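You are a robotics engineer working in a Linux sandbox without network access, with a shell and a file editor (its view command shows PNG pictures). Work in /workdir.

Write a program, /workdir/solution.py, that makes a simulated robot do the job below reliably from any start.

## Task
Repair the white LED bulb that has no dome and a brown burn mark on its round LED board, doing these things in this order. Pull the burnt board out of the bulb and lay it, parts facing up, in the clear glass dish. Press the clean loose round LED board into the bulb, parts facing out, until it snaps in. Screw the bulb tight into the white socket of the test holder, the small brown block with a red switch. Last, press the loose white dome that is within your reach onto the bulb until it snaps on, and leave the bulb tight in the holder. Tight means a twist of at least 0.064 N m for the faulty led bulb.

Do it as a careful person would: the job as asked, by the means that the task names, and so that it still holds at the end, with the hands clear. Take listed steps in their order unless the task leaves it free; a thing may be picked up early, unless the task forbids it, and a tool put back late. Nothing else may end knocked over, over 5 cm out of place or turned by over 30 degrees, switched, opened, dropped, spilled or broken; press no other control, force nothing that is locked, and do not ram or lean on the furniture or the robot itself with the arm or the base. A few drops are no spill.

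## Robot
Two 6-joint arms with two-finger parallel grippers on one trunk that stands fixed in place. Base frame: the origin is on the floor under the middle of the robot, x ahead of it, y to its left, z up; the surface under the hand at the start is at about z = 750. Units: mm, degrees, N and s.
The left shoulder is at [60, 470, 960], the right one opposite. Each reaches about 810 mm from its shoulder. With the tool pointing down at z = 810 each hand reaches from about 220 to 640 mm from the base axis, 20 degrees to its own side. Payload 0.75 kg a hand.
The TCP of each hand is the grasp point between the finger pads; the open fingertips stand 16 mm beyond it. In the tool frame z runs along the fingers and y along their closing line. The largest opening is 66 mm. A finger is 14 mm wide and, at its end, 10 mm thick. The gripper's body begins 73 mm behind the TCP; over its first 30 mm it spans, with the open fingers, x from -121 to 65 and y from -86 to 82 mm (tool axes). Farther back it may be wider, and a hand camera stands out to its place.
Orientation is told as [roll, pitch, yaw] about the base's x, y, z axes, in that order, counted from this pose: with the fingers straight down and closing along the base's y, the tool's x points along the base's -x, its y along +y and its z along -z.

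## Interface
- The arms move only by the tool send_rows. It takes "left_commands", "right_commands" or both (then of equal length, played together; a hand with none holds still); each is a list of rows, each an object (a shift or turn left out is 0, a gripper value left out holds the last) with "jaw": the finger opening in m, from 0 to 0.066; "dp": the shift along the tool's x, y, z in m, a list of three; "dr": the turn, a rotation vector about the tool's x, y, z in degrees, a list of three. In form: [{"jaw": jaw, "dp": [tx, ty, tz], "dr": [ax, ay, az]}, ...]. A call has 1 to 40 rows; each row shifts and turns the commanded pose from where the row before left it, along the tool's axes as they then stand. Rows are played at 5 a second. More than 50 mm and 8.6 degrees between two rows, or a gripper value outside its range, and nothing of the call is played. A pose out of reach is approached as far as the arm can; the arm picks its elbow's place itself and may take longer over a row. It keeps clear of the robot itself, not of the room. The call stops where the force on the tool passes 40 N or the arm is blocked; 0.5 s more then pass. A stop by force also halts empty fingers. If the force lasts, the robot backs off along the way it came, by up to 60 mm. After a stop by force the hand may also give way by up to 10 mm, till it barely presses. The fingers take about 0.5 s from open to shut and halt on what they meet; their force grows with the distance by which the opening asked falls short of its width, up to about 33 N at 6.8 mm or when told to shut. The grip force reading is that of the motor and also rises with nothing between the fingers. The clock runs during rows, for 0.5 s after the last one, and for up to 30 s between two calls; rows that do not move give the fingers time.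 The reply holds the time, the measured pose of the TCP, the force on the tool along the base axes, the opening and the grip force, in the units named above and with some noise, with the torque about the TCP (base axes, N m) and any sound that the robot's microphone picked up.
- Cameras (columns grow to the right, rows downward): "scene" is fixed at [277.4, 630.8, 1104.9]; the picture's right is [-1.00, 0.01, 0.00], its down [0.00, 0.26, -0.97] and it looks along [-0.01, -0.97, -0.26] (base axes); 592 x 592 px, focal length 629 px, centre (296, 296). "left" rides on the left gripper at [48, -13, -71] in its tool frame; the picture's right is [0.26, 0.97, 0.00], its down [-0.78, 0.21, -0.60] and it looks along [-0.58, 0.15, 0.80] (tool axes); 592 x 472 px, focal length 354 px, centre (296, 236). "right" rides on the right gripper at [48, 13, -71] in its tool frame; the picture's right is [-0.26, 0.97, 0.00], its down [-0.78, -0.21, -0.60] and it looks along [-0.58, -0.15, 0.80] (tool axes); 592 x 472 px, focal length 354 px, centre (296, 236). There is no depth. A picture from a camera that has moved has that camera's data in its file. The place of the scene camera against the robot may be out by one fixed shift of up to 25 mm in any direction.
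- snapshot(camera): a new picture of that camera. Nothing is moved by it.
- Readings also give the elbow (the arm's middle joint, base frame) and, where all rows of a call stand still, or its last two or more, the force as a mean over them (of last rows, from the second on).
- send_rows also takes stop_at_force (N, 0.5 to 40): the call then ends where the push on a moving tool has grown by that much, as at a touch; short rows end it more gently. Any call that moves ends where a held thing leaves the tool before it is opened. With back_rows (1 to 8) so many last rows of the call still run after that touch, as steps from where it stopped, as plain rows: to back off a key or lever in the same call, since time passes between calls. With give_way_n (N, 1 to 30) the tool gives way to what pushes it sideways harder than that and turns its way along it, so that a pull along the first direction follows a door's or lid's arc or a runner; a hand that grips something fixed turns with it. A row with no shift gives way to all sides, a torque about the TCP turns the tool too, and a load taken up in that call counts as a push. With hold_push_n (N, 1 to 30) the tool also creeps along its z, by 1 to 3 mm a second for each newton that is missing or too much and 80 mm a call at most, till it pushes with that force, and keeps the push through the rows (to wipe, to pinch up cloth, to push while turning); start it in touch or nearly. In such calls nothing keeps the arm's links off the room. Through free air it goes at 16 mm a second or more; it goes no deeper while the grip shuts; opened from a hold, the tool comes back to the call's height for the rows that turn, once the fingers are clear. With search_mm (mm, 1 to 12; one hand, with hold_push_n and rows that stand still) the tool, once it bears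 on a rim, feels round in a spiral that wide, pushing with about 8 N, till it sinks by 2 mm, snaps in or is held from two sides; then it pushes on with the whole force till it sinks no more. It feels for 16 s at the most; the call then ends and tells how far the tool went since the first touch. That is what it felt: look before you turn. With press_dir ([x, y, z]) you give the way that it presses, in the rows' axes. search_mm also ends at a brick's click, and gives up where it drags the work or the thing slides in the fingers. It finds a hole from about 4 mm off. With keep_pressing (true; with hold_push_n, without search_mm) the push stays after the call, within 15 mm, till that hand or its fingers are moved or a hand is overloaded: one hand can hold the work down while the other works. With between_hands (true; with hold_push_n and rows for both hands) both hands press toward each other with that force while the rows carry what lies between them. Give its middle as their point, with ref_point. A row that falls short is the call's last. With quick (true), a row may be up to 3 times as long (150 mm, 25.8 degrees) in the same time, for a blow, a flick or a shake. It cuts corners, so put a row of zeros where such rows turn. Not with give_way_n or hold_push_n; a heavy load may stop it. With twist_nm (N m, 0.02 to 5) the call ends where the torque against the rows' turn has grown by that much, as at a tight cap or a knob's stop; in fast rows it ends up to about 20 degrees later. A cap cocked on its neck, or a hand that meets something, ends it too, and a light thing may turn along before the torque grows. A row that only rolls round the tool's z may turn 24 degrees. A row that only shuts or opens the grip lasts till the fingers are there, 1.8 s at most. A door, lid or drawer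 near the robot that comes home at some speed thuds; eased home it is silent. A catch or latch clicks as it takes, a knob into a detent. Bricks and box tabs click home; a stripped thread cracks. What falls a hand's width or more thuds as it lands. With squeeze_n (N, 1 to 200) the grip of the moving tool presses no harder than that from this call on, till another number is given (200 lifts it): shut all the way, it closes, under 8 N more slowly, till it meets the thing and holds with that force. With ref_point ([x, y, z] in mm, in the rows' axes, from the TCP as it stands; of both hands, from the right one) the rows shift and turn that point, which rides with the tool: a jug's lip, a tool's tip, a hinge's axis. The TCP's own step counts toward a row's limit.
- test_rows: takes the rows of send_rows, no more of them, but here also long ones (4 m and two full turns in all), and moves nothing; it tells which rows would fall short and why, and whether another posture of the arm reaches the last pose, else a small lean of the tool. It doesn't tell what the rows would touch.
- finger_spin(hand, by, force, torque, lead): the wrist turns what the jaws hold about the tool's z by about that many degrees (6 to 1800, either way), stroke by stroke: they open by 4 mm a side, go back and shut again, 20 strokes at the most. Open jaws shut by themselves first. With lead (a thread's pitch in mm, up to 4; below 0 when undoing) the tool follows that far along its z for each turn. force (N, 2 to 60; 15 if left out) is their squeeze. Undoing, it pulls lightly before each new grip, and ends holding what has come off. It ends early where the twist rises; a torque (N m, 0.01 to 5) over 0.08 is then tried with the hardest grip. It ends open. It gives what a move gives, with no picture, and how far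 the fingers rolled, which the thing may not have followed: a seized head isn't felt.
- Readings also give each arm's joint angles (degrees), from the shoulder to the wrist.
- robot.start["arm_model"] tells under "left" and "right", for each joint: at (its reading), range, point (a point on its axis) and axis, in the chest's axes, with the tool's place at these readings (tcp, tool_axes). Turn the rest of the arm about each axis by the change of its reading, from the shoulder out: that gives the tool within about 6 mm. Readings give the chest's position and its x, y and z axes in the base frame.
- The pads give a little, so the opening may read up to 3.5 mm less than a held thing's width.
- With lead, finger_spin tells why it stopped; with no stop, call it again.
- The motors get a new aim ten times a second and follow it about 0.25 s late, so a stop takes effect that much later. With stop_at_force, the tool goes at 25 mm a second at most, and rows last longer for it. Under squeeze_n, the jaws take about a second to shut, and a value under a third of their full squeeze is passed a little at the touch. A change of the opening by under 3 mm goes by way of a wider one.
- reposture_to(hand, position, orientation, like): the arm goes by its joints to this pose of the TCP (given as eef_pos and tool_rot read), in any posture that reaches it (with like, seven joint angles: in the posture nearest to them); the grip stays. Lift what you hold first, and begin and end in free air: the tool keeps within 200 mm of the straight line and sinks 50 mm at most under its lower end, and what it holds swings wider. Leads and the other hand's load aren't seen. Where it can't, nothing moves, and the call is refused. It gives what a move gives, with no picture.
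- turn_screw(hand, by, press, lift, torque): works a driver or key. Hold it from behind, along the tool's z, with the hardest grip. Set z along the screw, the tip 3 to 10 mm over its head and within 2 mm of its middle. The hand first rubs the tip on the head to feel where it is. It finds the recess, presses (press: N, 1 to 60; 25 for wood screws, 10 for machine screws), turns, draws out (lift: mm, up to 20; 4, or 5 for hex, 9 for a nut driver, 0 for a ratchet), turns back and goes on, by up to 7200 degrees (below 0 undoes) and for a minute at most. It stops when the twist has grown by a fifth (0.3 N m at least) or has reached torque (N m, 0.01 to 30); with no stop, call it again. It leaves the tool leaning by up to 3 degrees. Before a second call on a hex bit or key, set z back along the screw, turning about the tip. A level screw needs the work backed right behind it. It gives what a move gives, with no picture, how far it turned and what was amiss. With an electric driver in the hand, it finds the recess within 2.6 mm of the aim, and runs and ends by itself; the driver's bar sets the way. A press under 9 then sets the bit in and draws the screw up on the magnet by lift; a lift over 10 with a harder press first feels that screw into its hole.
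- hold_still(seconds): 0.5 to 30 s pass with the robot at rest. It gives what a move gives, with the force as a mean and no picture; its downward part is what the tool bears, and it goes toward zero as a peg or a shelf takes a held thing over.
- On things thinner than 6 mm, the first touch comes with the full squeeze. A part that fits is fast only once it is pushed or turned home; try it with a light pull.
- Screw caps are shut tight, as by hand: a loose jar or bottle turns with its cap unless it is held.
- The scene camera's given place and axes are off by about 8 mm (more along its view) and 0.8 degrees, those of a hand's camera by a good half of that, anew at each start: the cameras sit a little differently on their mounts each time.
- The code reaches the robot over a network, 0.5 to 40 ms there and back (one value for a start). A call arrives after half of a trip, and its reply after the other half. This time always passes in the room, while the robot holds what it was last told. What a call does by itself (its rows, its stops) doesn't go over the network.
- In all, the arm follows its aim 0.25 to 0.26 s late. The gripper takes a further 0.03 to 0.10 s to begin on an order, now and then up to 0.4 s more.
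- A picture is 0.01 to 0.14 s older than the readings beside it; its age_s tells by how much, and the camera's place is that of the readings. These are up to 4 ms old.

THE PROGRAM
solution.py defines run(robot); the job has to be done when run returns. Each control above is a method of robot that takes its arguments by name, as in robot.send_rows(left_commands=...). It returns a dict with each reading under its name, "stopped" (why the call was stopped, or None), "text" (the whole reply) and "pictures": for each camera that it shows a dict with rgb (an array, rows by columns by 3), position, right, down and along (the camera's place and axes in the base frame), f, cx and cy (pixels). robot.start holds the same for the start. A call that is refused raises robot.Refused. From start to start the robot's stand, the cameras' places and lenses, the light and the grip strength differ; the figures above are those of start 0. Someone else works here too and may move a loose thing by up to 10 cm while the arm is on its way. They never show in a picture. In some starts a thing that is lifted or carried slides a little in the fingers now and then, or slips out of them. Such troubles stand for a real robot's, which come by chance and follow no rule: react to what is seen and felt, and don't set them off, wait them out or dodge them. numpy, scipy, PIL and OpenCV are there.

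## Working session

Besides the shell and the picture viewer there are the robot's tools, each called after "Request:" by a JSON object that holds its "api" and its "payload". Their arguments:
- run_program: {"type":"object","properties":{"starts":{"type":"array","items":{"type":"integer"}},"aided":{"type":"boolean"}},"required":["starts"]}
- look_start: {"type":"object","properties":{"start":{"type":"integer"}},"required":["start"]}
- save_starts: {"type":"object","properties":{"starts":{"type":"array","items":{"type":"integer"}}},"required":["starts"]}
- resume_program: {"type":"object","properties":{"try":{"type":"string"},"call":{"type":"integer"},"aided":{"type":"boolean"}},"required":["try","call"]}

Start 0 reads:
clock: 0.0
left_eef_pos: [342.3, 90.4, 1040.6]
left_tool_rot: [0.7, 0.5, 0.0]
left_ft_force: [0.0, 0.8, 0.0]
left_moment: [-0.07, -0.03, 0.01]
left_width: 66.0
left_grip_force: 0.1
left_joint angles: [53.3, 24.3, 0.0, 59.7, 0.1, 96.9, 53.2]
left_elbow: [165.8, 329.0, 1208.6]
right_eef_pos: [399.0, -256.9, 999.5]
right_tool_rot: [-0.4, 0.5, 0.1]
right_ft_force: [0.0, 0.4, -1.0]
right_moment: [0.0, 0.03, -0.01]
right_width: 66.0
right_grip_force: 0.0
right_joint angles: [32.1, 9.1, 0.0, 90.0, 0.0, 81.6, 31.9]
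right_elbow: [150.4, -415.0, 1247.0]
chest position: [0.0, 0.0, 960.0]
chest axes: [[1.0, 0.0, 0.0], [0.0, 1.0, 0.0], [0.0, 0.0, 1.0]]
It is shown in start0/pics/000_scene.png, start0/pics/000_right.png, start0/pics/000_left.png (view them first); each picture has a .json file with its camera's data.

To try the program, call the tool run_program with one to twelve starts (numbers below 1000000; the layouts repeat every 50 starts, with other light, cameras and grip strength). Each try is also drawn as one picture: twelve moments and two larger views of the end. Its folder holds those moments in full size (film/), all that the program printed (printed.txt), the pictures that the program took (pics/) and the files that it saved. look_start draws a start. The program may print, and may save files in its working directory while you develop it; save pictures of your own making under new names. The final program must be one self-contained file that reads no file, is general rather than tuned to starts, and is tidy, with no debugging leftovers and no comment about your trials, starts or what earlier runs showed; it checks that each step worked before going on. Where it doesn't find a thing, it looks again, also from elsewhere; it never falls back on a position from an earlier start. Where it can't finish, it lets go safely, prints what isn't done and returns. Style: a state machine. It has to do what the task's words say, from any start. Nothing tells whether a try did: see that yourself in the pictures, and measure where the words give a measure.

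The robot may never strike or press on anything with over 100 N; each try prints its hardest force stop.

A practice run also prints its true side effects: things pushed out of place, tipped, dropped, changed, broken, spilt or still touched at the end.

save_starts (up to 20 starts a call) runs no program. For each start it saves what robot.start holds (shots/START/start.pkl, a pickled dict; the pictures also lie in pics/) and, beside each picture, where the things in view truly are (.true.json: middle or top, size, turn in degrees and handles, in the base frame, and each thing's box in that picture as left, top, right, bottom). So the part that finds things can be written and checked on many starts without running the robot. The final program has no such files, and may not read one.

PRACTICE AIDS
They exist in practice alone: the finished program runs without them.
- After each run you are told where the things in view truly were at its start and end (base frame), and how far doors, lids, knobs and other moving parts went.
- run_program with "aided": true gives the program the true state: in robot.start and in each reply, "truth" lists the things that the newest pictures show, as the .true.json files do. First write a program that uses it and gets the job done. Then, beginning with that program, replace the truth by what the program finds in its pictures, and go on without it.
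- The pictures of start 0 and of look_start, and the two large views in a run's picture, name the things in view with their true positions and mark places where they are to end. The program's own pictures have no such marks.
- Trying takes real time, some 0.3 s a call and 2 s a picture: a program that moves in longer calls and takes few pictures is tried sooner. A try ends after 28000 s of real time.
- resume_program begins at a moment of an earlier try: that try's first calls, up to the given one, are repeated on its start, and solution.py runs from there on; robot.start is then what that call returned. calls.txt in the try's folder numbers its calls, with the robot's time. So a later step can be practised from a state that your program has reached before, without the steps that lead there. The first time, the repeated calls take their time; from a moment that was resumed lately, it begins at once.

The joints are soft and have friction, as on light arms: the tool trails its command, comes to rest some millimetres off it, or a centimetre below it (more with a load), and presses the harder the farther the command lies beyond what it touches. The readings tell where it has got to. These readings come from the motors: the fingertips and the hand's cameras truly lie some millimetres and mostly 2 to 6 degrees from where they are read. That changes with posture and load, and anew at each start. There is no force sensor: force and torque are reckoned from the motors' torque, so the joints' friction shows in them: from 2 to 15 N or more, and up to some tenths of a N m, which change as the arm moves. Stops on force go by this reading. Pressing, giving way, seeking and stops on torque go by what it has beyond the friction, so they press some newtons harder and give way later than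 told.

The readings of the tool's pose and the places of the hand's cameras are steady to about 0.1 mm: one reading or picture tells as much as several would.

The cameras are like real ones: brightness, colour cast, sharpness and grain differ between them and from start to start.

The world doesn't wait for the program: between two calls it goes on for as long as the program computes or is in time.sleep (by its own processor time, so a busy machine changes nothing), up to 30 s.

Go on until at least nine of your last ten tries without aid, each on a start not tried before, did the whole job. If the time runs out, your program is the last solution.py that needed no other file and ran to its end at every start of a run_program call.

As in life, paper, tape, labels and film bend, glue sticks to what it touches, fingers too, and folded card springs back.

```bash
cd /workdir; ls -laR . | head -50; cat start0/pics/*.json; nproc; free -g; python3 -V; pip list 2>/dev/null
```

```text
.:
total 16
drwxr-xr-x  4 agent agent 4096 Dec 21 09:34 .
drwxr-xr-x 22 root  root  4096 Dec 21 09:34 ..
drwxr-xr-x  2 agent agent 4096 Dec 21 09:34 pics
drwxr-xr-x  3 agent agent 4096 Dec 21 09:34 start0

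./pics:
total 8
drwxr-xr-x 2 agent agent 4096 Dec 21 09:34 .
drwxr-xr-x 4 agent agent 4096 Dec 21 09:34 ..

./start0:
total 12
drwxr-xr-x 3 agent agent 4096 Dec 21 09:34 .
drwxr-xr-x 4 agent agent 4096 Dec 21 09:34 ..
drwxr-xr-x 2 agent agent 4096 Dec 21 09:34 pics

./start0/pics:
total 1228
drwxr-xr-x 2 agent agent   4096 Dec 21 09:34 .
drwxr-xr-x 3 agent agent   4096 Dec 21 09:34 ..
-rw-r--r-- 1 agent agent    191 Jan  1  1970 000_left.json
-rw-r--r-- 1 agent agent 328267 Jan  1  1970 000_left.png
-rw-r--r-- 1 agent agent    199 Jan  1  1970 000_right.json
-rw-r--r-- 1 agent agent 404508 Jan  1  1970 000_right.png
-rw-r--r-- 1 agent agent    192 Jan  1  1970 000_scene.json
-rw-r--r-- 1 agent agent 499224 Jan  1  1970 000_scene.png
{"position": [295.3, 78.6, 1111.7], "right": [-0.2546, 0.967, 0.0128], "down": [0.7826, 0.1982, 0.59], "along": [0.568, 0.1603, -0.8072], "f": 353.8, "cx": 296.0, "cy": 236.0, "age_s": 0.023}{"position": [352.2, -243.6, 1070.7], "right": [0.2539, 0.9672, -0.0101], "down": [0.7828, -0.1993, 0.5894], "along": [0.5681, -0.1576, -0.8078], "f": 353.8, "cx": 296.0, "cy": 236.0, "age_s": 0.023}{"position": [277.4, 630.8, 1104.9], "right": [-0.9999, 0.0108, 0.0], "down": [0.0028, 0.26, -0.9656], "along": [-0.0104, -0.9655, -0.26], "f": 628.6, "cx": 296.0, "cy": 296.0, "age_s": 0.051}2
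               total        used        free      shared  buff/cache   available
Mem:               3           0           3           0           0           3
Swap:              0           0           0
Python 3.13.15
```

View /workdir/start0/pics/000_scene.png

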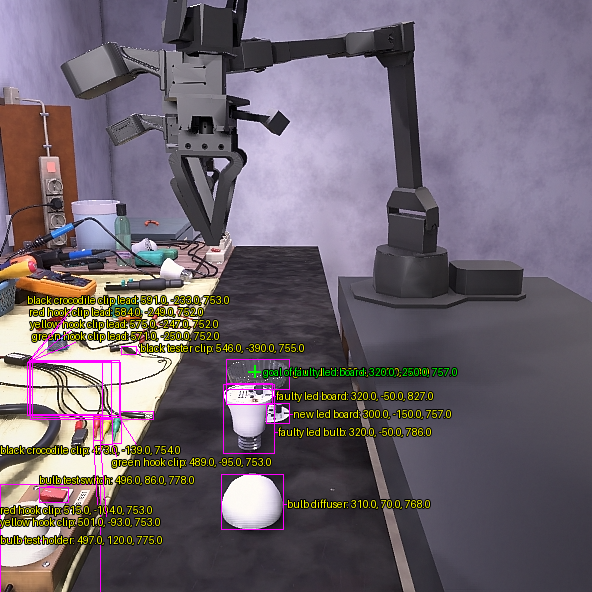

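View /workdir/start0/pics/000_right.png

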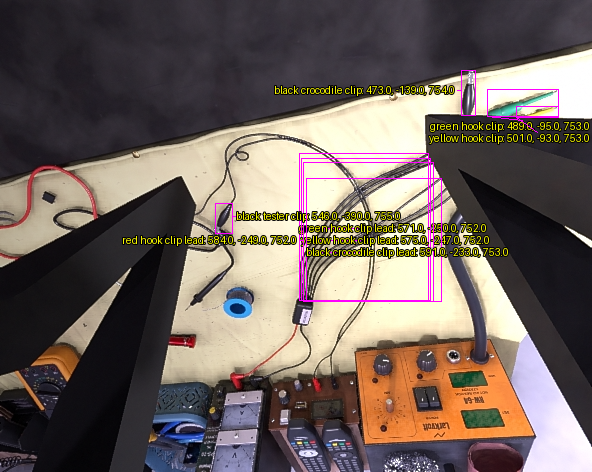

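View /workdir/start0/pics/000_left.png

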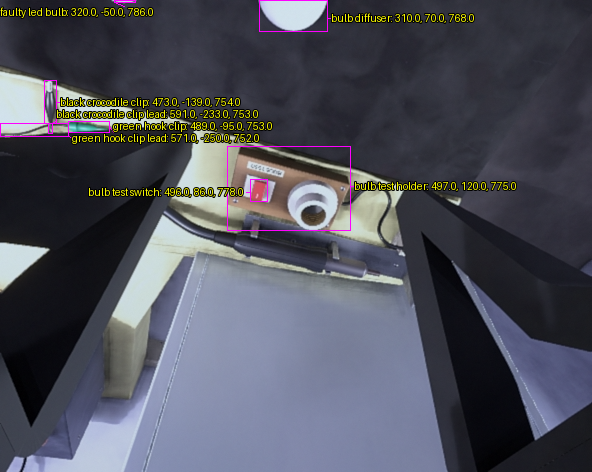

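Request:
{"api": "save_starts", "payload": {"starts": [0,1,2,3,4,5,6,7,8,9,10,11,12,13,14,15,16,17,18,19]}}

```text
shots/0: start.pkl, pics/000_scene.true.json, pics/000_right.true.json, pics/000_left.true.json
shots/1: start.pkl, pics/000_scene.true.json, pics/000_right.true.json, pics/000_left.true.json
shots/2: start.pkl, pics/000_scene.true.json, pics/000_right.true.json, pics/000_left.true.json
shots/3: start.pkl, pics/000_scene.true.json, pics/000_right.true.json, pics/000_left.true.json
shots/4: start.pkl, pics/000_scene.true.json, pics/000_right.true.json, pics/000_left.true.json
shots/5: start.pkl, pics/000_scene.true.json, pics/000_right.true.json, pics/000_left.true.json
shots/6: start.pkl, pics/000_scene.true.json, pics/000_right.true.json, pics/000_left.true.json
shots/7: start.pkl, pics/000_scene.true.json, pics/000_right.true.json, pics/000_left.true.json
shots/8: start.pkl, pics/000_scene.true.json, pics/000_right.true.json, pics/000_left.true.json
shots/9: start.pkl, pics/000_scene.true.json, pics/000_right.true.json, pics/000_left.true.json
shots/10: start.pkl, pics/000_scene.true.json, pics/000_right.true.json, pics/000_left.true.json
shots/11: start.pkl, pics/000_scene.true.json, pics/000_right.true.json, pics/000_left.true.json
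shots/12: start.pkl, pics/000_scene.true.json, pics/000_right.true.json, pics/000_left.true.json
shots/13: start.pkl, pics/000_scene.true.json, pics/000_right.true.json, pics/000_left.true.json
shots/14: start.pkl, pics/000_scene.true.json, pics/000_right.true.json, pics/000_left.true.json
shots/15: start.pkl, pics/000_scene.true.json, pics/000_right.true.json, pics/000_left.true.json
shots/16: start.pkl, pics/000_scene.true.json, pics/000_right.true.json, pics/000_left.true.json
shots/17: start.pkl, pics/000_scene.true.json, pics/000_right.true.json, pics/000_left.true.json
shots/18: start.pkl, pics/000_scene.true.json, pics/000_right.true.json, pics/000_left.true.json
shots/19: start.pkl, pics/000_scene.true.json, pics/000_right.true.json, pics/000_left.true.json
```

Request:
{"api": "look_start", "payload": {"start": 1}}

```text
clock: 0.0
left_eef_pos: [270.3, 107.1, 1075.0]
left_tool_rot: [0.6, 0.3, -0.1]
left_ft_force: [0.3, -0.7, 1.4]
left_moment: [0.0, -0.03, 0.0]
left_width: 66.1
left_grip_force: 0.1
left_joint angles: [59.9, 12.7, 0.0, 70.7, 0.1, 97.4, 59.7]
left_elbow: [123.4, 359.6, 1239.1]
right_eef_pos: [318.8, -155.0, 1058.4]
right_tool_rot: [-0.6, 0.4, 0.0]
right_ft_force: [-0.8, 0.2, 0.0]
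right_moment: [-0.01, -0.02, 0.0]
right_width: 65.8
right_grip_force: 0.1
right_joint angles: [50.6, 10.0, 0.0, 77.5, 0.0, 93.2, 50.5]
right_elbow: [129.1, -384.4, 1245.1]
chest position: [-0.2, 0.1, 960.0]
chest axes: [[1.0, -0.0002, 0.0], [0.0002, 1.0, 0.0], [0.0, 0.0, 1.0]]
pictures: runs/002_start1/pics/000_scene.png, runs/002_start1/pics/000_right.png, runs/002_start1/pics/000_left.png
```

```bash
cd /workdir; ls shots/0 shots/0/pics pics runs runs/*; for c in scene left right; do echo $c; cat shots/0/pics/000_$c.true.json; echo; done; python3 -c "
import pickle
d=pickle.load(open('shots/0/start.pkl','rb'))
for k,v in d.items():
    if k=='pictures':
        for c,p in v.items(): print(c,{a:(b if a!='rgb' else b.shape) for a,b in p.items()})
    else: print(k,repr(v))
"; python3 -c "import numpy, scipy, cv2, PIL; print(numpy.__version__, scipy.__version__, cv2.__version__, PIL.__version__)"
```

```text
pics:

runs:
002_start1

runs/002_start1:
pics

shots/0:
pics
start.pkl

shots/0/pics:
000_left.json
000_left.png
000_left.true.json
000_right.json
000_right.png
000_right.true.json
000_scene.json
000_scene.png
000_scene.true.json
scene
{"time_s": 0.0, "things": [{"name": "faulty led bulb", "centre": [320.0, -50.0, 786.0], "size": [58.0, 57.0, 73.0], "yaw": -90.0, "tilt": 0, "foot_top_z": [750.0, 823.0], "box": [223, 384, 274, 453]}, {"name": "faulty led board", "centre": [320.0, -50.0, 827.0], "size": [53.0, 52.0, 14.0], "yaw": -90.0, "tilt": 0, "foot_top_z": [820.0, 834.0], "box": [226, 383, 272, 404]}, {"name": "glass dish", "centre": [320.0, -250.0, 763.0], "size": [92.0, 90.0, 25.0], "yaw": -90.0, "tilt": 0, "foot_top_z": [750.0, 775.0], "box": [226, 359, 289, 389]}, {"name": "bulb test holder", "centre": [497.0, 120.0, 775.0], "size": [129.0, 68.0, 50.0], "yaw":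 -90.0, "tilt": 0, "foot_top_z": [750.0, 800.0], "box": [0, 484, 100, 592]}, {"name": "bulb diffuser", "centre": [310.0, 70.0, 768.0], "size": [58.0, 55.0, 37.0], "yaw": -90.0, "tilt": 0, "foot_top_z": [750.0, 787.0], "box": [221, 474, 283, 529]}, {"name": "black crocodile clip", "centre": [473.0, -139.0, 754.0], "size": [43.0, 10.0, 9.0], "yaw": 176.0, "tilt": 3, "foot_top_z": [749.0, 760.0], "box": [120, 411, 153, 419]}, {"name": "new led board", "centre": [300.0, -150.0, 757.0], "size": [53.0, 52.0, 14.0], "yaw": -90.0, "tilt": 0, "foot_top_z": [750.0, 764.0], "box": [266, 403, 289, 423]}, {"name": "green hook clip lead", "centre": [571.0, -250.0, 752.0], "corners": [[686.0, -337.0, 755.0], [493.0, -123.0, 755.0], [493.0, -123.0, 755.0], [686.0, -337.0, 755.0]], "top_z": 755.0, "box": [32, 360, 119, 417]}, {"name": "green hook clip", "centre": [489.0, -95.0, 753.0], "size": [56.0, 10.0, 9.0], "yaw": 99.0, "tilt": 3, "foot_top_z": [747.0, 759.0], "box": [112, 417, 121, 443]}, {"name": "yellow hook clip lead", "centre": [575.0, -247.0, 752.0], "corners": [[687.0, -334.0, 755.0], [504.0, -121.0, 755.0], [504.0, -121.0, 755.0], [687.0, -334.0, 755.0]], "top_z": 755.0, "box": [30, 361, 111, 419]}, {"name": "bulb test switch", "centre": [496.0, 86.0, 778.0], "moves": "turns", "axis": [0.0, 1.0, 0.0], "pivot": [497.0, 86.0, 775.0], "now": -12.0, "shut_open": [-12.0, 12.0], "box": [39, 487, 68, 502]}, {"name": "red hook clip", "centre": [515.0, -104.0, 753.0], "size": [56.0, 10.0, 9.0], "yaw": 103.0, "tilt": 3, "foot_top_z": [747.0, 759.0], "box": [93, 414, 102, 440]}, {"name": "yellow hook clip", "centre": [501.0, -93.0, 753.0], "size": [56.0, 10.0, 9.0], "yaw": 96.0, "tilt": 3, "foot_top_z": [747.0, 759.0], "box": [100, 418, 112, 444]}, {"name": "red hook clip lead", "centre":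 [584.0, -249.0, 752.0], "corners": [[688.0, -331.0, 755.0], [521.0, -132.0, 755.0], [521.0, -132.0, 755.0], [688.0, -331.0, 755.0]], "top_z": 755.0, "box": [29, 361, 102, 414]}, {"name": "black tester clip", "centre": [546.0, -390.0, 755.0], "size": [43.0, 13.0, 9.0], "yaw": -56.0, "tilt": 0, "foot_top_z": [750.0, 759.0], "box": [121, 346, 136, 354]}, {"name": "black crocodile clip lead", "centre": [591.0, -233.0, 753.0], "corners": [[690.0, -328.0, 755.0], [514.0, -142.0, 761.0], [495.0, -140.0, 755.0], [690.0, -328.0, 755.0]], "top_z": 761.0, "box": [27, 362, 120, 415]}]}
left
{"time_s": 0.0, "things": [{"name": "faulty led bulb", "centre": [320.0, -50.0, 786.0], "size": [58.0, 57.0, 73.0], "yaw": -90.0, "tilt": 0, "foot_top_z": [750.0, 823.0], "box": [114, 0, 135, 2]}, {"name": "faulty led board", "centre": [320.0, -50.0, 827.0], "size": [53.0, 52.0, 14.0], "yaw": -90.0, "tilt": 0, "foot_top_z": [820.0, 834.0]}, {"name": "glass dish", "centre": [320.0, -250.0, 763.0], "size": [92.0, 90.0, 25.0], "yaw": -90.0, "tilt": 0, "foot_top_z": [750.0, 775.0]}, {"name": "bulb test holder", "centre": [497.0, 120.0, 775.0], "size": [129.0, 68.0, 50.0], "yaw": -90.0, "tilt": 0, "foot_top_z": [750.0, 800.0], "box": [227, 146, 350, 230]}, {"name": "bulb diffuser", "centre": [310.0, 70.0, 768.0], "size": [58.0, 55.0, 37.0], "yaw": -90.0, "tilt": 0, "foot_top_z": [750.0, 787.0], "box": [259, 0, 327, 31]}, {"name": "black crocodile clip", "centre": [473.0, -139.0, 754.0], "size": [43.0, 10.0, 9.0], "yaw": 176.0, "tilt": 3, "foot_top_z": [749.0, 760.0], "box": [44, 80, 56, 123]}, {"name": "new led board", "centre": [300.0, -150.0, 757.0], "size": [53.0, 52.0, 14.0], "yaw": -90.0, "tilt": 0, "foot_top_z": [750.0, 764.0]}, {"name": "green hook clip lead", "centre": [571.0, -250.0, 752.0],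 "corners": [[686.0, -337.0, 755.0], [493.0, -123.0, 755.0], [493.0, -123.0, 755.0], [686.0, -337.0, 755.0]], "top_z": 755.0, "box": [0, 123, 68, 136]}, {"name": "green hook clip", "centre": [489.0, -95.0, 753.0], "size": [56.0, 10.0, 9.0], "yaw": 99.0, "tilt": 3, "foot_top_z": [747.0, 759.0], "box": [68, 121, 109, 132]}, {"name": "yellow hook clip lead", "centre": [575.0, -247.0, 752.0], "corners": [[687.0, -334.0, 755.0], [504.0, -121.0, 755.0], [504.0, -121.0, 755.0], [687.0, -334.0, 755.0]], "top_z": 755.0}, {"name": "bulb test switch", "centre": [496.0, 86.0, 778.0], "moves": "turns", "axis": [0.0, 1.0, 0.0], "pivot": [497.0, 86.0, 775.0], "now": -12.0, "shut_open": [-12.0, 12.0], "box": [250, 179, 267, 201]}, {"name": "red hook clip", "centre": [515.0, -104.0, 753.0], "size": [56.0, 10.0, 9.0], "yaw": 103.0, "tilt": 3, "foot_top_z": [747.0, 759.0]}, {"name": "yellow hook clip", "centre": [501.0, -93.0, 753.0], "size": [56.0, 10.0, 9.0], "yaw": 96.0, "tilt": 3, "foot_top_z": [747.0, 759.0]}, {"name": "red hook clip lead", "centre": [584.0, -249.0, 752.0], "corners": [[688.0, -331.0, 755.0], [521.0, -132.0, 755.0], [521.0, -132.0, 755.0], [688.0, -331.0, 755.0]], "top_z": 755.0}, {"name": "black tester clip", "centre": [546.0, -390.0, 755.0], "size": [43.0, 13.0, 9.0], "yaw": -56.0, "tilt": 0, "foot_top_z": [750.0, 759.0]}, {"name": "black crocodile clip lead", "centre": [591.0, -233.0, 753.0], "corners": [[690.0, -328.0, 755.0], [514.0, -142.0, 761.0], [495.0, -140.0, 755.0], [690.0, -328.0, 755.0]], "top_z": 761.0, "box": [48, 123, 52, 133]}]}
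right
{"time_s": 0.0, "things": [{"name": "faulty led bulb", "centre": [320.0, -50.0, 786.0], "size": [58.0, 57.0, 73.0], "yaw": -90.0, "tilt": 0, "foot_top_z": [750.0, 823.0]}, {"name": "faulty led board", "centre": [320.0, -50.0, 827.0], "size": [53.0, 52.0, 14.0], "yaw": -90.0, "tilt": 0, "foot_top_z": [820.0, 834.0]}, {"name": "glass dish", "centre": [320.0, -250.0, 763.0], "size": [92.0, 90.0, 25.0], "yaw": -90.0, "tilt": 0, "foot_top_z": [750.0, 775.0]}, {"name": "bulb test holder", "centre": [497.0, 120.0, 775.0], "size": [129.0, 68.0, 50.0], "yaw": -90.0, "tilt": 0, "foot_top_z": [750.0, 800.0]}, {"name": "bulb diffuser", "centre": [310.0, 70.0, 768.0], "size": [58.0, 55.0, 37.0], "yaw": -90.0, "tilt": 0, "foot_top_z": [750.0, 787.0]}, {"name": "black crocodile clip", "centre": [473.0, -139.0, 754.0], "size": [43.0, 10.0, 9.0], "yaw": 176.0, "tilt": 3, "foot_top_z": [749.0, 760.0], "box": [461, 70, 475, 115]}, {"name": "new led board", "centre": [300.0, -150.0, 757.0], "size": [53.0, 52.0, 14.0], "yaw": -90.0, "tilt": 0, "foot_top_z": [750.0, 764.0]}, {"name": "green hook clip lead", "centre": [571.0, -250.0, 752.0], "corners": [[686.0, -337.0, 755.0], [493.0, -123.0, 755.0], [493.0, -123.0, 755.0], [686.0, -337.0, 755.0]], "top_z": 755.0, "box": [299, 153, 428, 300]}, {"name": "green hook clip", "centre": [489.0, -95.0, 753.0], "size": [56.0, 10.0, 9.0], "yaw": 99.0, "tilt": 3, "foot_top_z": [747.0, 759.0], "box": [487, 89, 558, 116]}, {"name": "yellow hook clip lead", "centre": [575.0, -247.0, 752.0], "corners": [[687.0, -334.0, 755.0], [504.0, -121.0, 755.0], [504.0, -121.0, 755.0], [687.0, -334.0, 755.0]], "top_z": 755.0, "box": [301, 158, 430, 300]}, {"name": "bulb test switch", "centre": [496.0, 86.0, 778.0], "moves": "turns", "axis": [0.0, 1.0, 0.0], "pivot":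 [497.0, 86.0, 775.0], "now": -12.0, "shut_open": [-12.0, 12.0]}, {"name": "red hook clip", "centre": [515.0, -104.0, 753.0], "size": [56.0, 10.0, 9.0], "yaw": 103.0, "tilt": 3, "foot_top_z": [747.0, 759.0]}, {"name": "yellow hook clip", "centre": [501.0, -93.0, 753.0], "size": [56.0, 10.0, 9.0], "yaw": 96.0, "tilt": 3, "foot_top_z": [747.0, 759.0], "box": [516, 106, 558, 117]}, {"name": "red hook clip lead", "centre": [584.0, -249.0, 752.0], "corners": [[688.0, -331.0, 755.0], [521.0, -132.0, 755.0], [521.0, -132.0, 755.0], [688.0, -331.0, 755.0]], "top_z": 755.0, "box": [303, 162, 433, 301]}, {"name": "black tester clip", "centre": [546.0, -390.0, 755.0], "size": [43.0, 13.0, 9.0], "yaw": -56.0, "tilt": 0, "foot_top_z": [750.0, 759.0], "box": [215, 203, 232, 233]}, {"name": "black crocodile clip lead", "centre": [591.0, -233.0, 753.0], "corners": [[690.0, -328.0, 755.0], [514.0, -142.0, 761.0], [495.0, -140.0, 755.0], [690.0, -328.0, 755.0]], "top_z": 761.0, "box": [306, 178, 441, 301]}]}
stopped None
text 'clock: 0.0\nleft_eef_pos: [342.3, 90.4, 1040.6]\nleft_tool_rot: [0.7, 0.5, 0.0]\nleft_ft_force: [0.0, 0.8, 0.0]\nleft_moment: [-0.07, -0.03, 0.01]\nleft_width: 66.0\nleft_grip_force: 0.1\nleft_joint angles: [53.3, 24.3, 0.0, 59.7, 0.1, 96.9, 53.2]\nleft_elbow: [165.8, 329.0, 1208.6]\nright_eef_pos: [399.0, -256.9, 999.5]\nright_tool_rot: [-0.4, 0.5, 0.1]\nright_ft_force: [0.0, 0.4, -1.0]\nright_moment: [0.0, 0.03, -0.01]\nright_width: 66.0\nright_grip_force: 0.0\nright_joint angles: [32.1, 9.1, 0.0, 90.0, 0.0, 81.6, 31.9]\nright_elbow: [150.4, -415.0, 1247.0]\nchest position: [0.0, 0.0, 960.0]\nchest axes: [[1.0, 0.0, 0.0], [0.0, 1.0, 0.0], [0.0, 0.0, 1.0]]'
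clock 0.0
left_eef_pos [342.3, 90.4, 1040.6]
left_tool_rot [0.7, 0.5, 0.0]
left_ft_force [0.0, 0.8, 0.0]
left_moment [-0.07, -0.03, 0.01]
left_width 66.0
left_grip_force 0.1
left_joint angles [53.3, 24.3, 0.0, 59.7, 0.1, 96.9, 53.2]
left_elbow [165.8, 329.0, 1208.6]
right_eef_pos [399.0, -256.9, 999.5]
right_tool_rot [-0.4, 0.5, 0.1]
right_ft_force [0.0, 0.4, -1.0]
right_moment [0.0, 0.03, -0.01]
right_width 66.0
right_grip_force 0.0
right_joint angles [32.1, 9.1, 0.0, 90.0, 0.0, 81.6, 31.9]
right_elbow [150.4, -415.0, 1247.0]
chest position [0.0, 0.0, 960.0]
chest axes [[1.0, 0.0, 0.0], [0.0, 1.0, 0.0], [0.0, 0.0, 1.0]]
scene {'position': array([ 277.4,  630.8, 1104.9]), 'right': array([-0.9999,  0.0108,  0.    ]), 'down': array([ 0.0028,  0.26  , -0.9656]), 'along': array([-0.0104, -0.9655, -0.26  ]), 'f': 628.6, 'cx': 296.0, 'cy': 296.0, 'age_s': 0.051, 'rgb': (592, 592, 3)}
right {'position': array([ 352.2, -243.6, 1070.7]), 'right': array([ 0.2539,  0.9672, -0.0101]), 'down': array([ 0.7828, -0.1993,  0.5894]), 'along': array([ 0.5681, -0.1576, -0.8078]), 'f': 353.8, 'cx': 296.0, 'cy': 236.0, 'age_s': 0.023, 'rgb': (472, 592, 3)}
left {'position': array([ 295.3,   78.6, 1111.7]), 'right': array([-0.2546,  0.967 ,  0.0128]), 'down': array([0.7826, 0.1982, 0.59  ]), 'along': array([ 0.568 ,  0.1603, -0.8072]), 'f': 353.8, 'cx': 296.0, 'cy': 236.0, 'age_s': 0.023, 'rgb': (472, 592, 3)}
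arm_model {'left': {'at': [53.32, 24.29, 0.01, 59.68, 0.08, 96.9, 53.24], 'range': [[-175.0, 175.0], [-104.0, 70.0], [0.0, 0.0], [2.0, 178.0], [-175.0, 175.0], [-105.0, 126.0], [-175.0, 175.0]], 'point': [[60.0, 470.0, -48.0], [60.0, 470.0, 0.0], [60.0, 470.0, 0.0], [166.1, 327.5, 248.9], [284.9, 168.0, 269.9], [344.3, 88.2, 280.4], [343.3, 89.4, 175.7]], 'axis': [[0.0, 0.0, -1.0], [0.802, 0.5973, 0.0], [0.0, 0.0, 0.0], [0.802, 0.5973, 0.0], [-0.594, 0.7976, -0.105], [0.8021, 0.5972, -0.0013], [0.0102, -0.0114, 0.9999]], 'slides': [False, False, False, False, False, False, False], 'tcp': [342.4, 90.5, 80.7], 'tool_axes': [[-1.0, 0.0007, 0.0094], [0.0008, 0.9999, 0.0114], [-0.0094, 0.0114, -0.9999]]}, 'right': {'at': [32.14, 9.14, 0.0, 89.98, 0.01, 81.58, 31.95], 'range': [[-175.0, 175.0], [-104.0, 70.0], [0.0, 0.0], [2.0, 178.0], [-175.0, 175.0], [-105.0, 126.0], [-175.0, 175.0]], 'point': [[60.0, -470.0, -48.1], [60.0, -470.0, 0.0], [60.0, -470.0, 0.0], [150.1, -413.4, 286.7], [317.3, -308.3, 255.1], [400.9, -255.8, 239.2], [399.9, -256.5, 134.5]], 'axis': [[0.0, 0.0, 1.0], [-0.5319, 0.8468, 0.0], [0.0, 0.0, 0.0], [-0.5319, 0.8468, 0.0], [0.8361, 0.5252, -0.1584], [-0.5319, 0.8468, 0.0001], [-0.0104, -0.0064, -0.9999]], 'slides': [False, False, False, False, False, False, False], 'tcp': [399.0, -257.1, 39.5], 'tool_axes': [[-1.0, -0.0024, 0.0096], [-0.0025, 1.0, -0.0063], [-0.0096, -0.0064, -0.9999]]}}
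2.3.5 1.16.1 4.12.0 12.3.0
```

View /workdir/runs/002_start1/pics/000_scene.png

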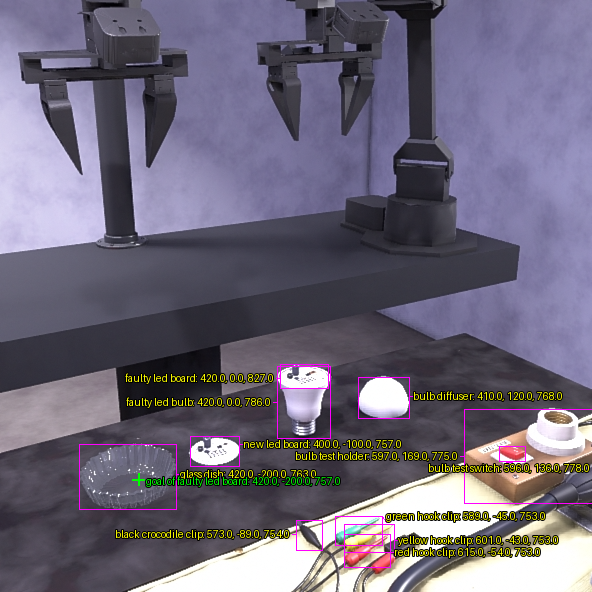

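Request:
{"api": "save_starts", "payload": {"starts": [20,21,22,23,24,25,26,27,28,29,30,31,32,33,34,35,36,37,38,39]}}

```text
shots/20: start.pkl, pics/000_scene.true.json, pics/000_right.true.json, pics/000_left.true.json
shots/21: start.pkl, pics/000_scene.true.json, pics/000_right.true.json, pics/000_left.true.json
shots/22: start.pkl, pics/000_scene.true.json, pics/000_right.true.json, pics/000_left.true.json
shots/23: start.pkl, pics/000_scene.true.json, pics/000_right.true.json, pics/000_left.true.json
shots/24: start.pkl, pics/000_scene.true.json, pics/000_right.true.json, pics/000_left.true.json
shots/25: start.pkl, pics/000_scene.true.json, pics/000_right.true.json, pics/000_left.true.json
shots/26: start.pkl, pics/000_scene.true.json, pics/000_right.true.json, pics/000_left.true.json
shots/27: start.pkl, pics/000_scene.true.json, pics/000_right.true.json, pics/000_left.true.json
shots/28: start.pkl, pics/000_scene.true.json, pics/000_right.true.json, pics/000_left.true.json
shots/29: start.pkl, pics/000_scene.true.json, pics/000_right.true.json, pics/000_left.true.json
shots/30: start.pkl, pics/000_scene.true.json, pics/000_right.true.json, pics/000_left.true.json
shots/31: start.pkl, pics/000_scene.true.json, pics/000_right.true.json, pics/000_left.true.json
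shots/32: start.pkl, pics/000_scene.true.json, pics/000_right.true.json, pics/000_left.true.json
shots/33: start.pkl, pics/000_scene.true.json, pics/000_right.true.json, pics/000_left.true.json
shots/34: start.pkl, pics/000_scene.true.json, pics/000_right.true.json, pics/000_left.true.json
shots/35: start.pkl, pics/000_scene.true.json, pics/000_right.true.json, pics/000_left.true.json
shots/36: start.pkl, pics/000_scene.true.json, pics/000_right.true.json, pics/000_left.true.json
shots/37: start.pkl, pics/000_scene.true.json, pics/000_right.true.json, pics/000_left.true.json
shots/38: start.pkl, pics/000_scene.true.json, pics/000_right.true.json, pics/000_left.true.json
shots/39: start.pkl, pics/000_scene.true.json, pics/000_right.true.json, pics/000_left.true.json
```

```bash
cd /workdir; cat > tab.py <<'E'
import json,pickle,glob,numpy as np,os
for s in sorted(int(x) for x in os.listdir('shots')):
    d=pickle.load(open(f'shots/{s}/start.pkl','rb'))
    T={}
    for c in ['scene','left','right']:
        for t in json.load(open(f'shots/{s}/pics/000_{c}.true.json'))['things']:
            T.setdefault(t['name'],t)
    def f(n):
        t=T.get(n)
        return '%4d %4d %3d y%4d'%(*t['centre'],t.get('yaw',0)) if t else ' '*18
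    sc=d['pictures']['scene']
    print(s,'|',' | '.join(f(n) for n in ['faulty led bulb','new led board','glass dish','bulb diffuser','bulb test holder']),'| cam',sc['position'].round(),sc['along'].round(2),round(sc['f']), d['chest position'])
E
python3 tab.py
```

```text
0 |  320  -50 786 y -90 |  300 -150 757 y -90 |  320 -250 763 y -90 |  310   70 768 y -90 |  497  120 775 y -90 | cam [ 277.  631. 1105.] [-0.01 -0.97 -0.26] 629 [0.0, 0.0, 960.0]
1 |  420    0 786 y -90 |  400 -100 757 y -90 |  420 -200 763 y -90 |  410  120 768 y -90 |  597  169 775 y -90 | cam [1003. -364. 1149.] [-0.81  0.49 -0.33] 703 [-0.2, 0.1, 960.0]
2 |  320    0 786 y -90 |  300 -100 757 y -90 |  320 -200 763 y -90 |  310  120 768 y -90 |  497  169 775 y -90 | cam [ 808. -509. 1082.] [-0.7   0.67 -0.24] 668 [0.2, -0.1, 960.0]
3 |  420   50 786 y -90 |  400  -50 757 y -90 |  420 -150 763 y -90 |  410  170 768 y -90 |  597  220 775 y -90 | cam [ 325.  720. 1146.] [ 0.09 -0.95 -0.29] 656 [0.1, 0.1, 960.0]
4 |  370   50 786 y -90 |  350  -50 757 y -90 |  370 -150 763 y -90 |  360  170 768 y -90 |  547  220 775 y -90 | cam [ 610. -641. 1134.] [-0.41  0.85 -0.32] 673 [-0.1, -0.0, 960.0]
5 |  370    0 786 y -90 |  350 -100 757 y -90 |  370 -200 763 y -90 |  360  120 768 y -90 |  547  170 775 y -90 | cam [ 843. -912. 1330.] [-0.47  0.79 -0.4 ] 813 [0.0, -0.1, 960.0]
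6 |  320  -50 786 y -90 |  300 -150 757 y -90 |  320 -250 763 y -90 |  310   70 768 y -90 |  497  119 775 y -90 | cam [  219. -1120.  1274.] [ 0.03  0.94 -0.34] 813 [0.1, 0.1, 960.0]
7 |  420    0 786 y -90 |  400 -100 757 y -90 |  420 -200 763 y -90 |  410  120 768 y -90 |  597  170 775 y -90 | cam [ 304.  643. 1218.] [ 0.11 -0.91 -0.39] 654 [0.1, 0.1, 960.1]
8 |  320    0 786 y -90 |  300 -100 757 y -90 |  320 -200 763 y -90 |  310  120 768 y -90 |  497  169 775 y -90 | cam [ 543.  619. 1144.] [-0.43 -0.84 -0.33] 774 [-0.1, 0.1, 960.1]
9 |  420   50 786 y -90 |  400  -50 757 y -90 |  420 -150 763 y -90 |  410  170 768 y -90 |  597  220 775 y -90 | cam [ 719. -608. 1046.] [-0.49  0.85 -0.2 ] 641 [0.1, -0.0, 960.0]
10 |  370   50 786 y -90 |  350  -50 757 y -90 |  370 -150 763 y -90 |  360  170 768 y -90 |  547  219 775 y -90 | cam [ 526. 1037. 1247.] [-0.2  -0.93 -0.3 ] 813 [-0.1, 0.1, 960.2]
11 |  370    0 786 y -90 |  350 -100 757 y -90 |  370 -200 763 y -90 |  360  120 768 y -90 |  547  169 775 y -90 | cam [ 487.  995. 1241.] [-0.17 -0.94 -0.29] 813 [0.0, -0.2, 960.1]
12 |  320  -50 786 y -90 |  300 -150 757 y -90 |  320 -250 763 y -90 |  310   70 768 y -90 |  497  119 775 y -90 | cam [  -19. -1080.  1267.] [ 0.24  0.92 -0.32] 813 [0.1, 0.1, 960.0]
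13 |  420    0 786 y -90 |  400 -100 757 y -90 |  420 -200 763 y -90 |  410  120 768 y -90 |  597  169 775 y -90 | cam [ 550.  647. 1154.] [-0.28 -0.89 -0.35] 707 [0.0, -0.2, 960.2]
14 |  320    0 786 y -90 |  300 -100 757 y -90 |  320 -200 763 y -90 |  310  120 768 y -90 |  497  169 775 y -90 | cam [-156. -564. 1234.] [ 0.53  0.73 -0.42] 748 [-0.1, -0.1, 960.0]
15 |  420   50 786 y -90 |  400  -50 757 y -90 |  420 -150 763 y -90 |  410  170 768 y -90 |  597  220 775 y -90 | cam [ 462.  735. 1061.] [-0.12 -0.98 -0.17] 673 [0.0, 0.1, 959.9]
16 |  370   50 786 y -90 |  350  -50 757 y -90 |  370 -150 763 y -90 |  360  170 768 y -90 |  547  220 775 y -90 | cam [ 138.  677. 1203.] [ 0.29 -0.89 -0.35] 665 [0.0, 0.1, 960.0]
17 |  370    0 786 y -90 |  350 -100 757 y -90 |  370 -200 763 y -90 |  360  120 768 y -90 |  547  169 775 y -90 | cam [ 659. -678. 1084.] [-0.45  0.86 -0.25] 693 [0.1, 0.0, 960.2]
18 |  320  -50 786 y -90 |  300 -150 757 y -90 |  320 -250 763 y -90 |  310   70 768 y -90 |  497  120 775 y -90 | cam [ 425.  605. 1144.] [-0.26 -0.91 -0.32] 661 [-0.1, 0.0, 960.0]
19 |  420    0 786 y -90 |  400 -100 757 y -90 |  420 -200 763 y -90 |  410  120 768 y -90 |  597  170 775 y -90 | cam [ 224. -732. 1146.] [ 0.14  0.93 -0.35] 813 [-0.2, 0.0, 959.9]
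20 |  320    0 786 y -90 |  300 -100 757 y -90 |  320 -200 763 y -90 |  310  120 768 y -90 |  497  169 775 y -90 | cam [ 560. -684. 1076.] [-0.41  0.88 -0.25] 690 [0.1, -0.1, 960.0]
21 |  420   50 786 y -90 |  400  -50 757 y -90 |  420 -150 763 y -90 |  410  170 768 y -90 |  597  220 775 y -90 | cam [1004. -318. 1132.] [-0.82  0.49 -0.3 ] 667 [-0.0, -0.2, 959.9]
22 |  370   50 786 y -90 |  350  -50 757 y -90 |  370 -150 763 y -90 |  360  170 768 y -90 |  547  219 775 y -90 | cam [ 808. -489. 1166.] [-0.64  0.67 -0.36] 636 [0.0, -0.1, 960.1]
23 |  370    0 786 y -90 |  350 -100 757 y -90 |  370 -200 763 y -90 |  360  120 768 y -90 |  547  169 775 y -90 | cam [ 742. -526. 1226.] [-0.56  0.68 -0.47] 646 [-0.2, 0.0, 960.1]
24 |  320  -50 786 y -90 |  300 -150 757 y -90 |  320 -250 763 y -90 |  310   70 768 y -90 |  497  119 775 y -90 | cam [ 419. -758. 1210.] [-0.21  0.88 -0.43] 769 [-0.1, -0.2, 960.0]
25 |  420    0 786 y -90 |  400 -100 757 y -90 |  420 -200 763 y -90 |  410  120 768 y -90 |  597  169 775 y -90 | cam [ 947. -436. 1184.] [-0.7   0.6  -0.38] 784 [-0.1, -0.2, 960.1]
26 |  320    0 786 y -90 |  300 -100 757 y -90 |  320 -200 763 y -90 |  310  120 768 y -90 |  497  170 775 y -90 | cam [-213.  477. 1151.] [ 0.67 -0.69 -0.26] 655 [-0.1, 0.0, 959.9]
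27 |  420   50 786 y -90 |  400  -50 757 y -90 |  420 -150 763 y -90 |  410  170 768 y -90 |  597  220 775 y -90 | cam [ 660.  662. 1152.] [-0.44 -0.83 -0.34] 813 [-0.1, 0.2, 959.9]
28 |  370   50 786 y -90 |  350  -50 757 y -90 |  370 -150 763 y -90 |  360  170 768 y -90 |  547  219 775 y -90 | cam [ 512. -678. 1129.] [-0.29  0.9  -0.33] 708 [0.1, 0.0, 960.0]
29 |  370    0 786 y -90 |  350 -100 757 y -90 |  370 -200 763 y -90 |  360  120 768 y -90 |  547  169 775 y -90 | cam [ 388. -734. 1167.] [-0.13  0.92 -0.37] 780 [-0.1, 0.1, 959.8]
30 |  420    0 786 y -90 |  400 -100 757 y -90 |  420 -200 763 y -90 |  410  120 768 y -90 |  597  169 775 y -90 | cam [ 517. -752. 1066.] [-0.23  0.95 -0.22] 761 [-0.1, -0.1, 959.9]
31 |  320    0 786 y -90 |  300 -100 757 y -90 |  320 -200 763 y -90 |  310  120 768 y -90 |  497  170 775 y -90 | cam [ 346. -762. 1070.] [-0.14  0.96 -0.23] 805 [-0.0, 0.2, 959.9]
32 |  420   50 786 y -90 |  400  -50 757 y -90 |  420 -150 763 y -90 |  410  170 768 y -90 |  597  219 775 y -90 | cam [ 718. -629. 1069.] [-0.48  0.85 -0.23] 662 [-0.2, -0.0, 960.0]
33 |  370   50 786 y -90 |  350  -50 757 y -90 |  370 -150 763 y -90 |  360  170 768 y -90 |  547  219 775 y -90 | cam [ 845. -500. 1050.] [-0.69  0.7  -0.19] 639 [-0.0, -0.1, 960.1]
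34 |  370    0 786 y -90 |  350 -100 757 y -90 |  370 -200 763 y -90 |  360  120 768 y -90 |  547  170 775 y -90 | cam [ 503.  624. 1216.] [-0.29 -0.85 -0.43] 722 [-0.0, 0.0, 960.1]
35 |  320    0 786 y -90 |  300 -100 757 y -90 |  320 -200 763 y -90 |  310  120 768 y -90 |  497  169 775 y -90 | cam [ 370.  643. 1211.] [-0.16 -0.9  -0.41] 677 [-0.0, 0.1, 960.1]
36 |  420   50 786 y -90 |  400  -50 757 y -90 |  420 -150 763 y -90 |  410  170 768 y -90 |  597  219 775 y -90 | cam [ 736. -594. 1158.] [-0.49  0.79 -0.35] 656 [0.1, -0.0, 960.0]
37 |  370   50 786 y -90 |  350  -50 757 y -90 |  370 -150 763 y -90 |  360  170 768 y -90 |  547  220 775 y -90 | cam [ 485.  717. 1107.] [-0.24 -0.94 -0.25] 718 [-0.0, 0.2, 960.0]
38 |  370    0 786 y -90 |  350 -100 757 y -90 |  370 -200 763 y -90 |  360  120 768 y -90 |  547  169 775 y -90 | cam [ 901. -883. 1255.] [-0.52  0.79 -0.33] 813 [-0.1, -0.1, 959.9]
39 |  370   50 786 y -90 |  350  -50 757 y -90 |  370 -150 763 y -90 |  360  170 768 y -90 |  547  219 775 y -90 | cam [ 146.  702. 1135.] [ 0.29 -0.92 -0.25] 664 [-0.1, 0.0, 959.9]
```

```bash
cd /workdir; mkdir -p v; cat > sheet.py <<'E'
import pickle,numpy as np,cv2,json
ims=[]
for s in [1,3,5,9,14,21,23,26,27]:
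    d=pickle.load(open(f'shots/{s}/start.pkl','rb'))
    ims.append(cv2.resize(d['pictures']['scene']['rgb'][...,::-1],(500,500),interpolation=cv2.INTER_AREA))
cv2.imwrite('v/sheet.png',np.vstack([np.hstack(ims[i*3:i*3+3]) for i in range(3)]))
ims=[]
for s in [1,21,23,27]:
    d=pickle.load(open(f'shots/{s}/start.pkl','rb'))
    T={t['name']:t for t in json.load(open(f'shots/{s}/pics/000_scene.true.json'))['things']}
    row=[]
    for n in ['faulty led bulb','new led board','bulb diffuser','glass dish']:
        b=T[n]['box'];cx=(b[0]+b[2])//2;cy=(b[1]+b[3])//2
        im=cv2.getRectSubPix(d['pictures']['scene']['rgb'][...,::-1].copy(),(100,100),(cx,cy))
        row.append(cv2.resize(im,(380,380),interpolation=cv2.INTER_CUBIC))
    ims.append(np.hstack(row))
cv2.imwrite('v/zoom.png',np.vstack(ims))
E
python3 sheet.py
```

```text
(no output)
```

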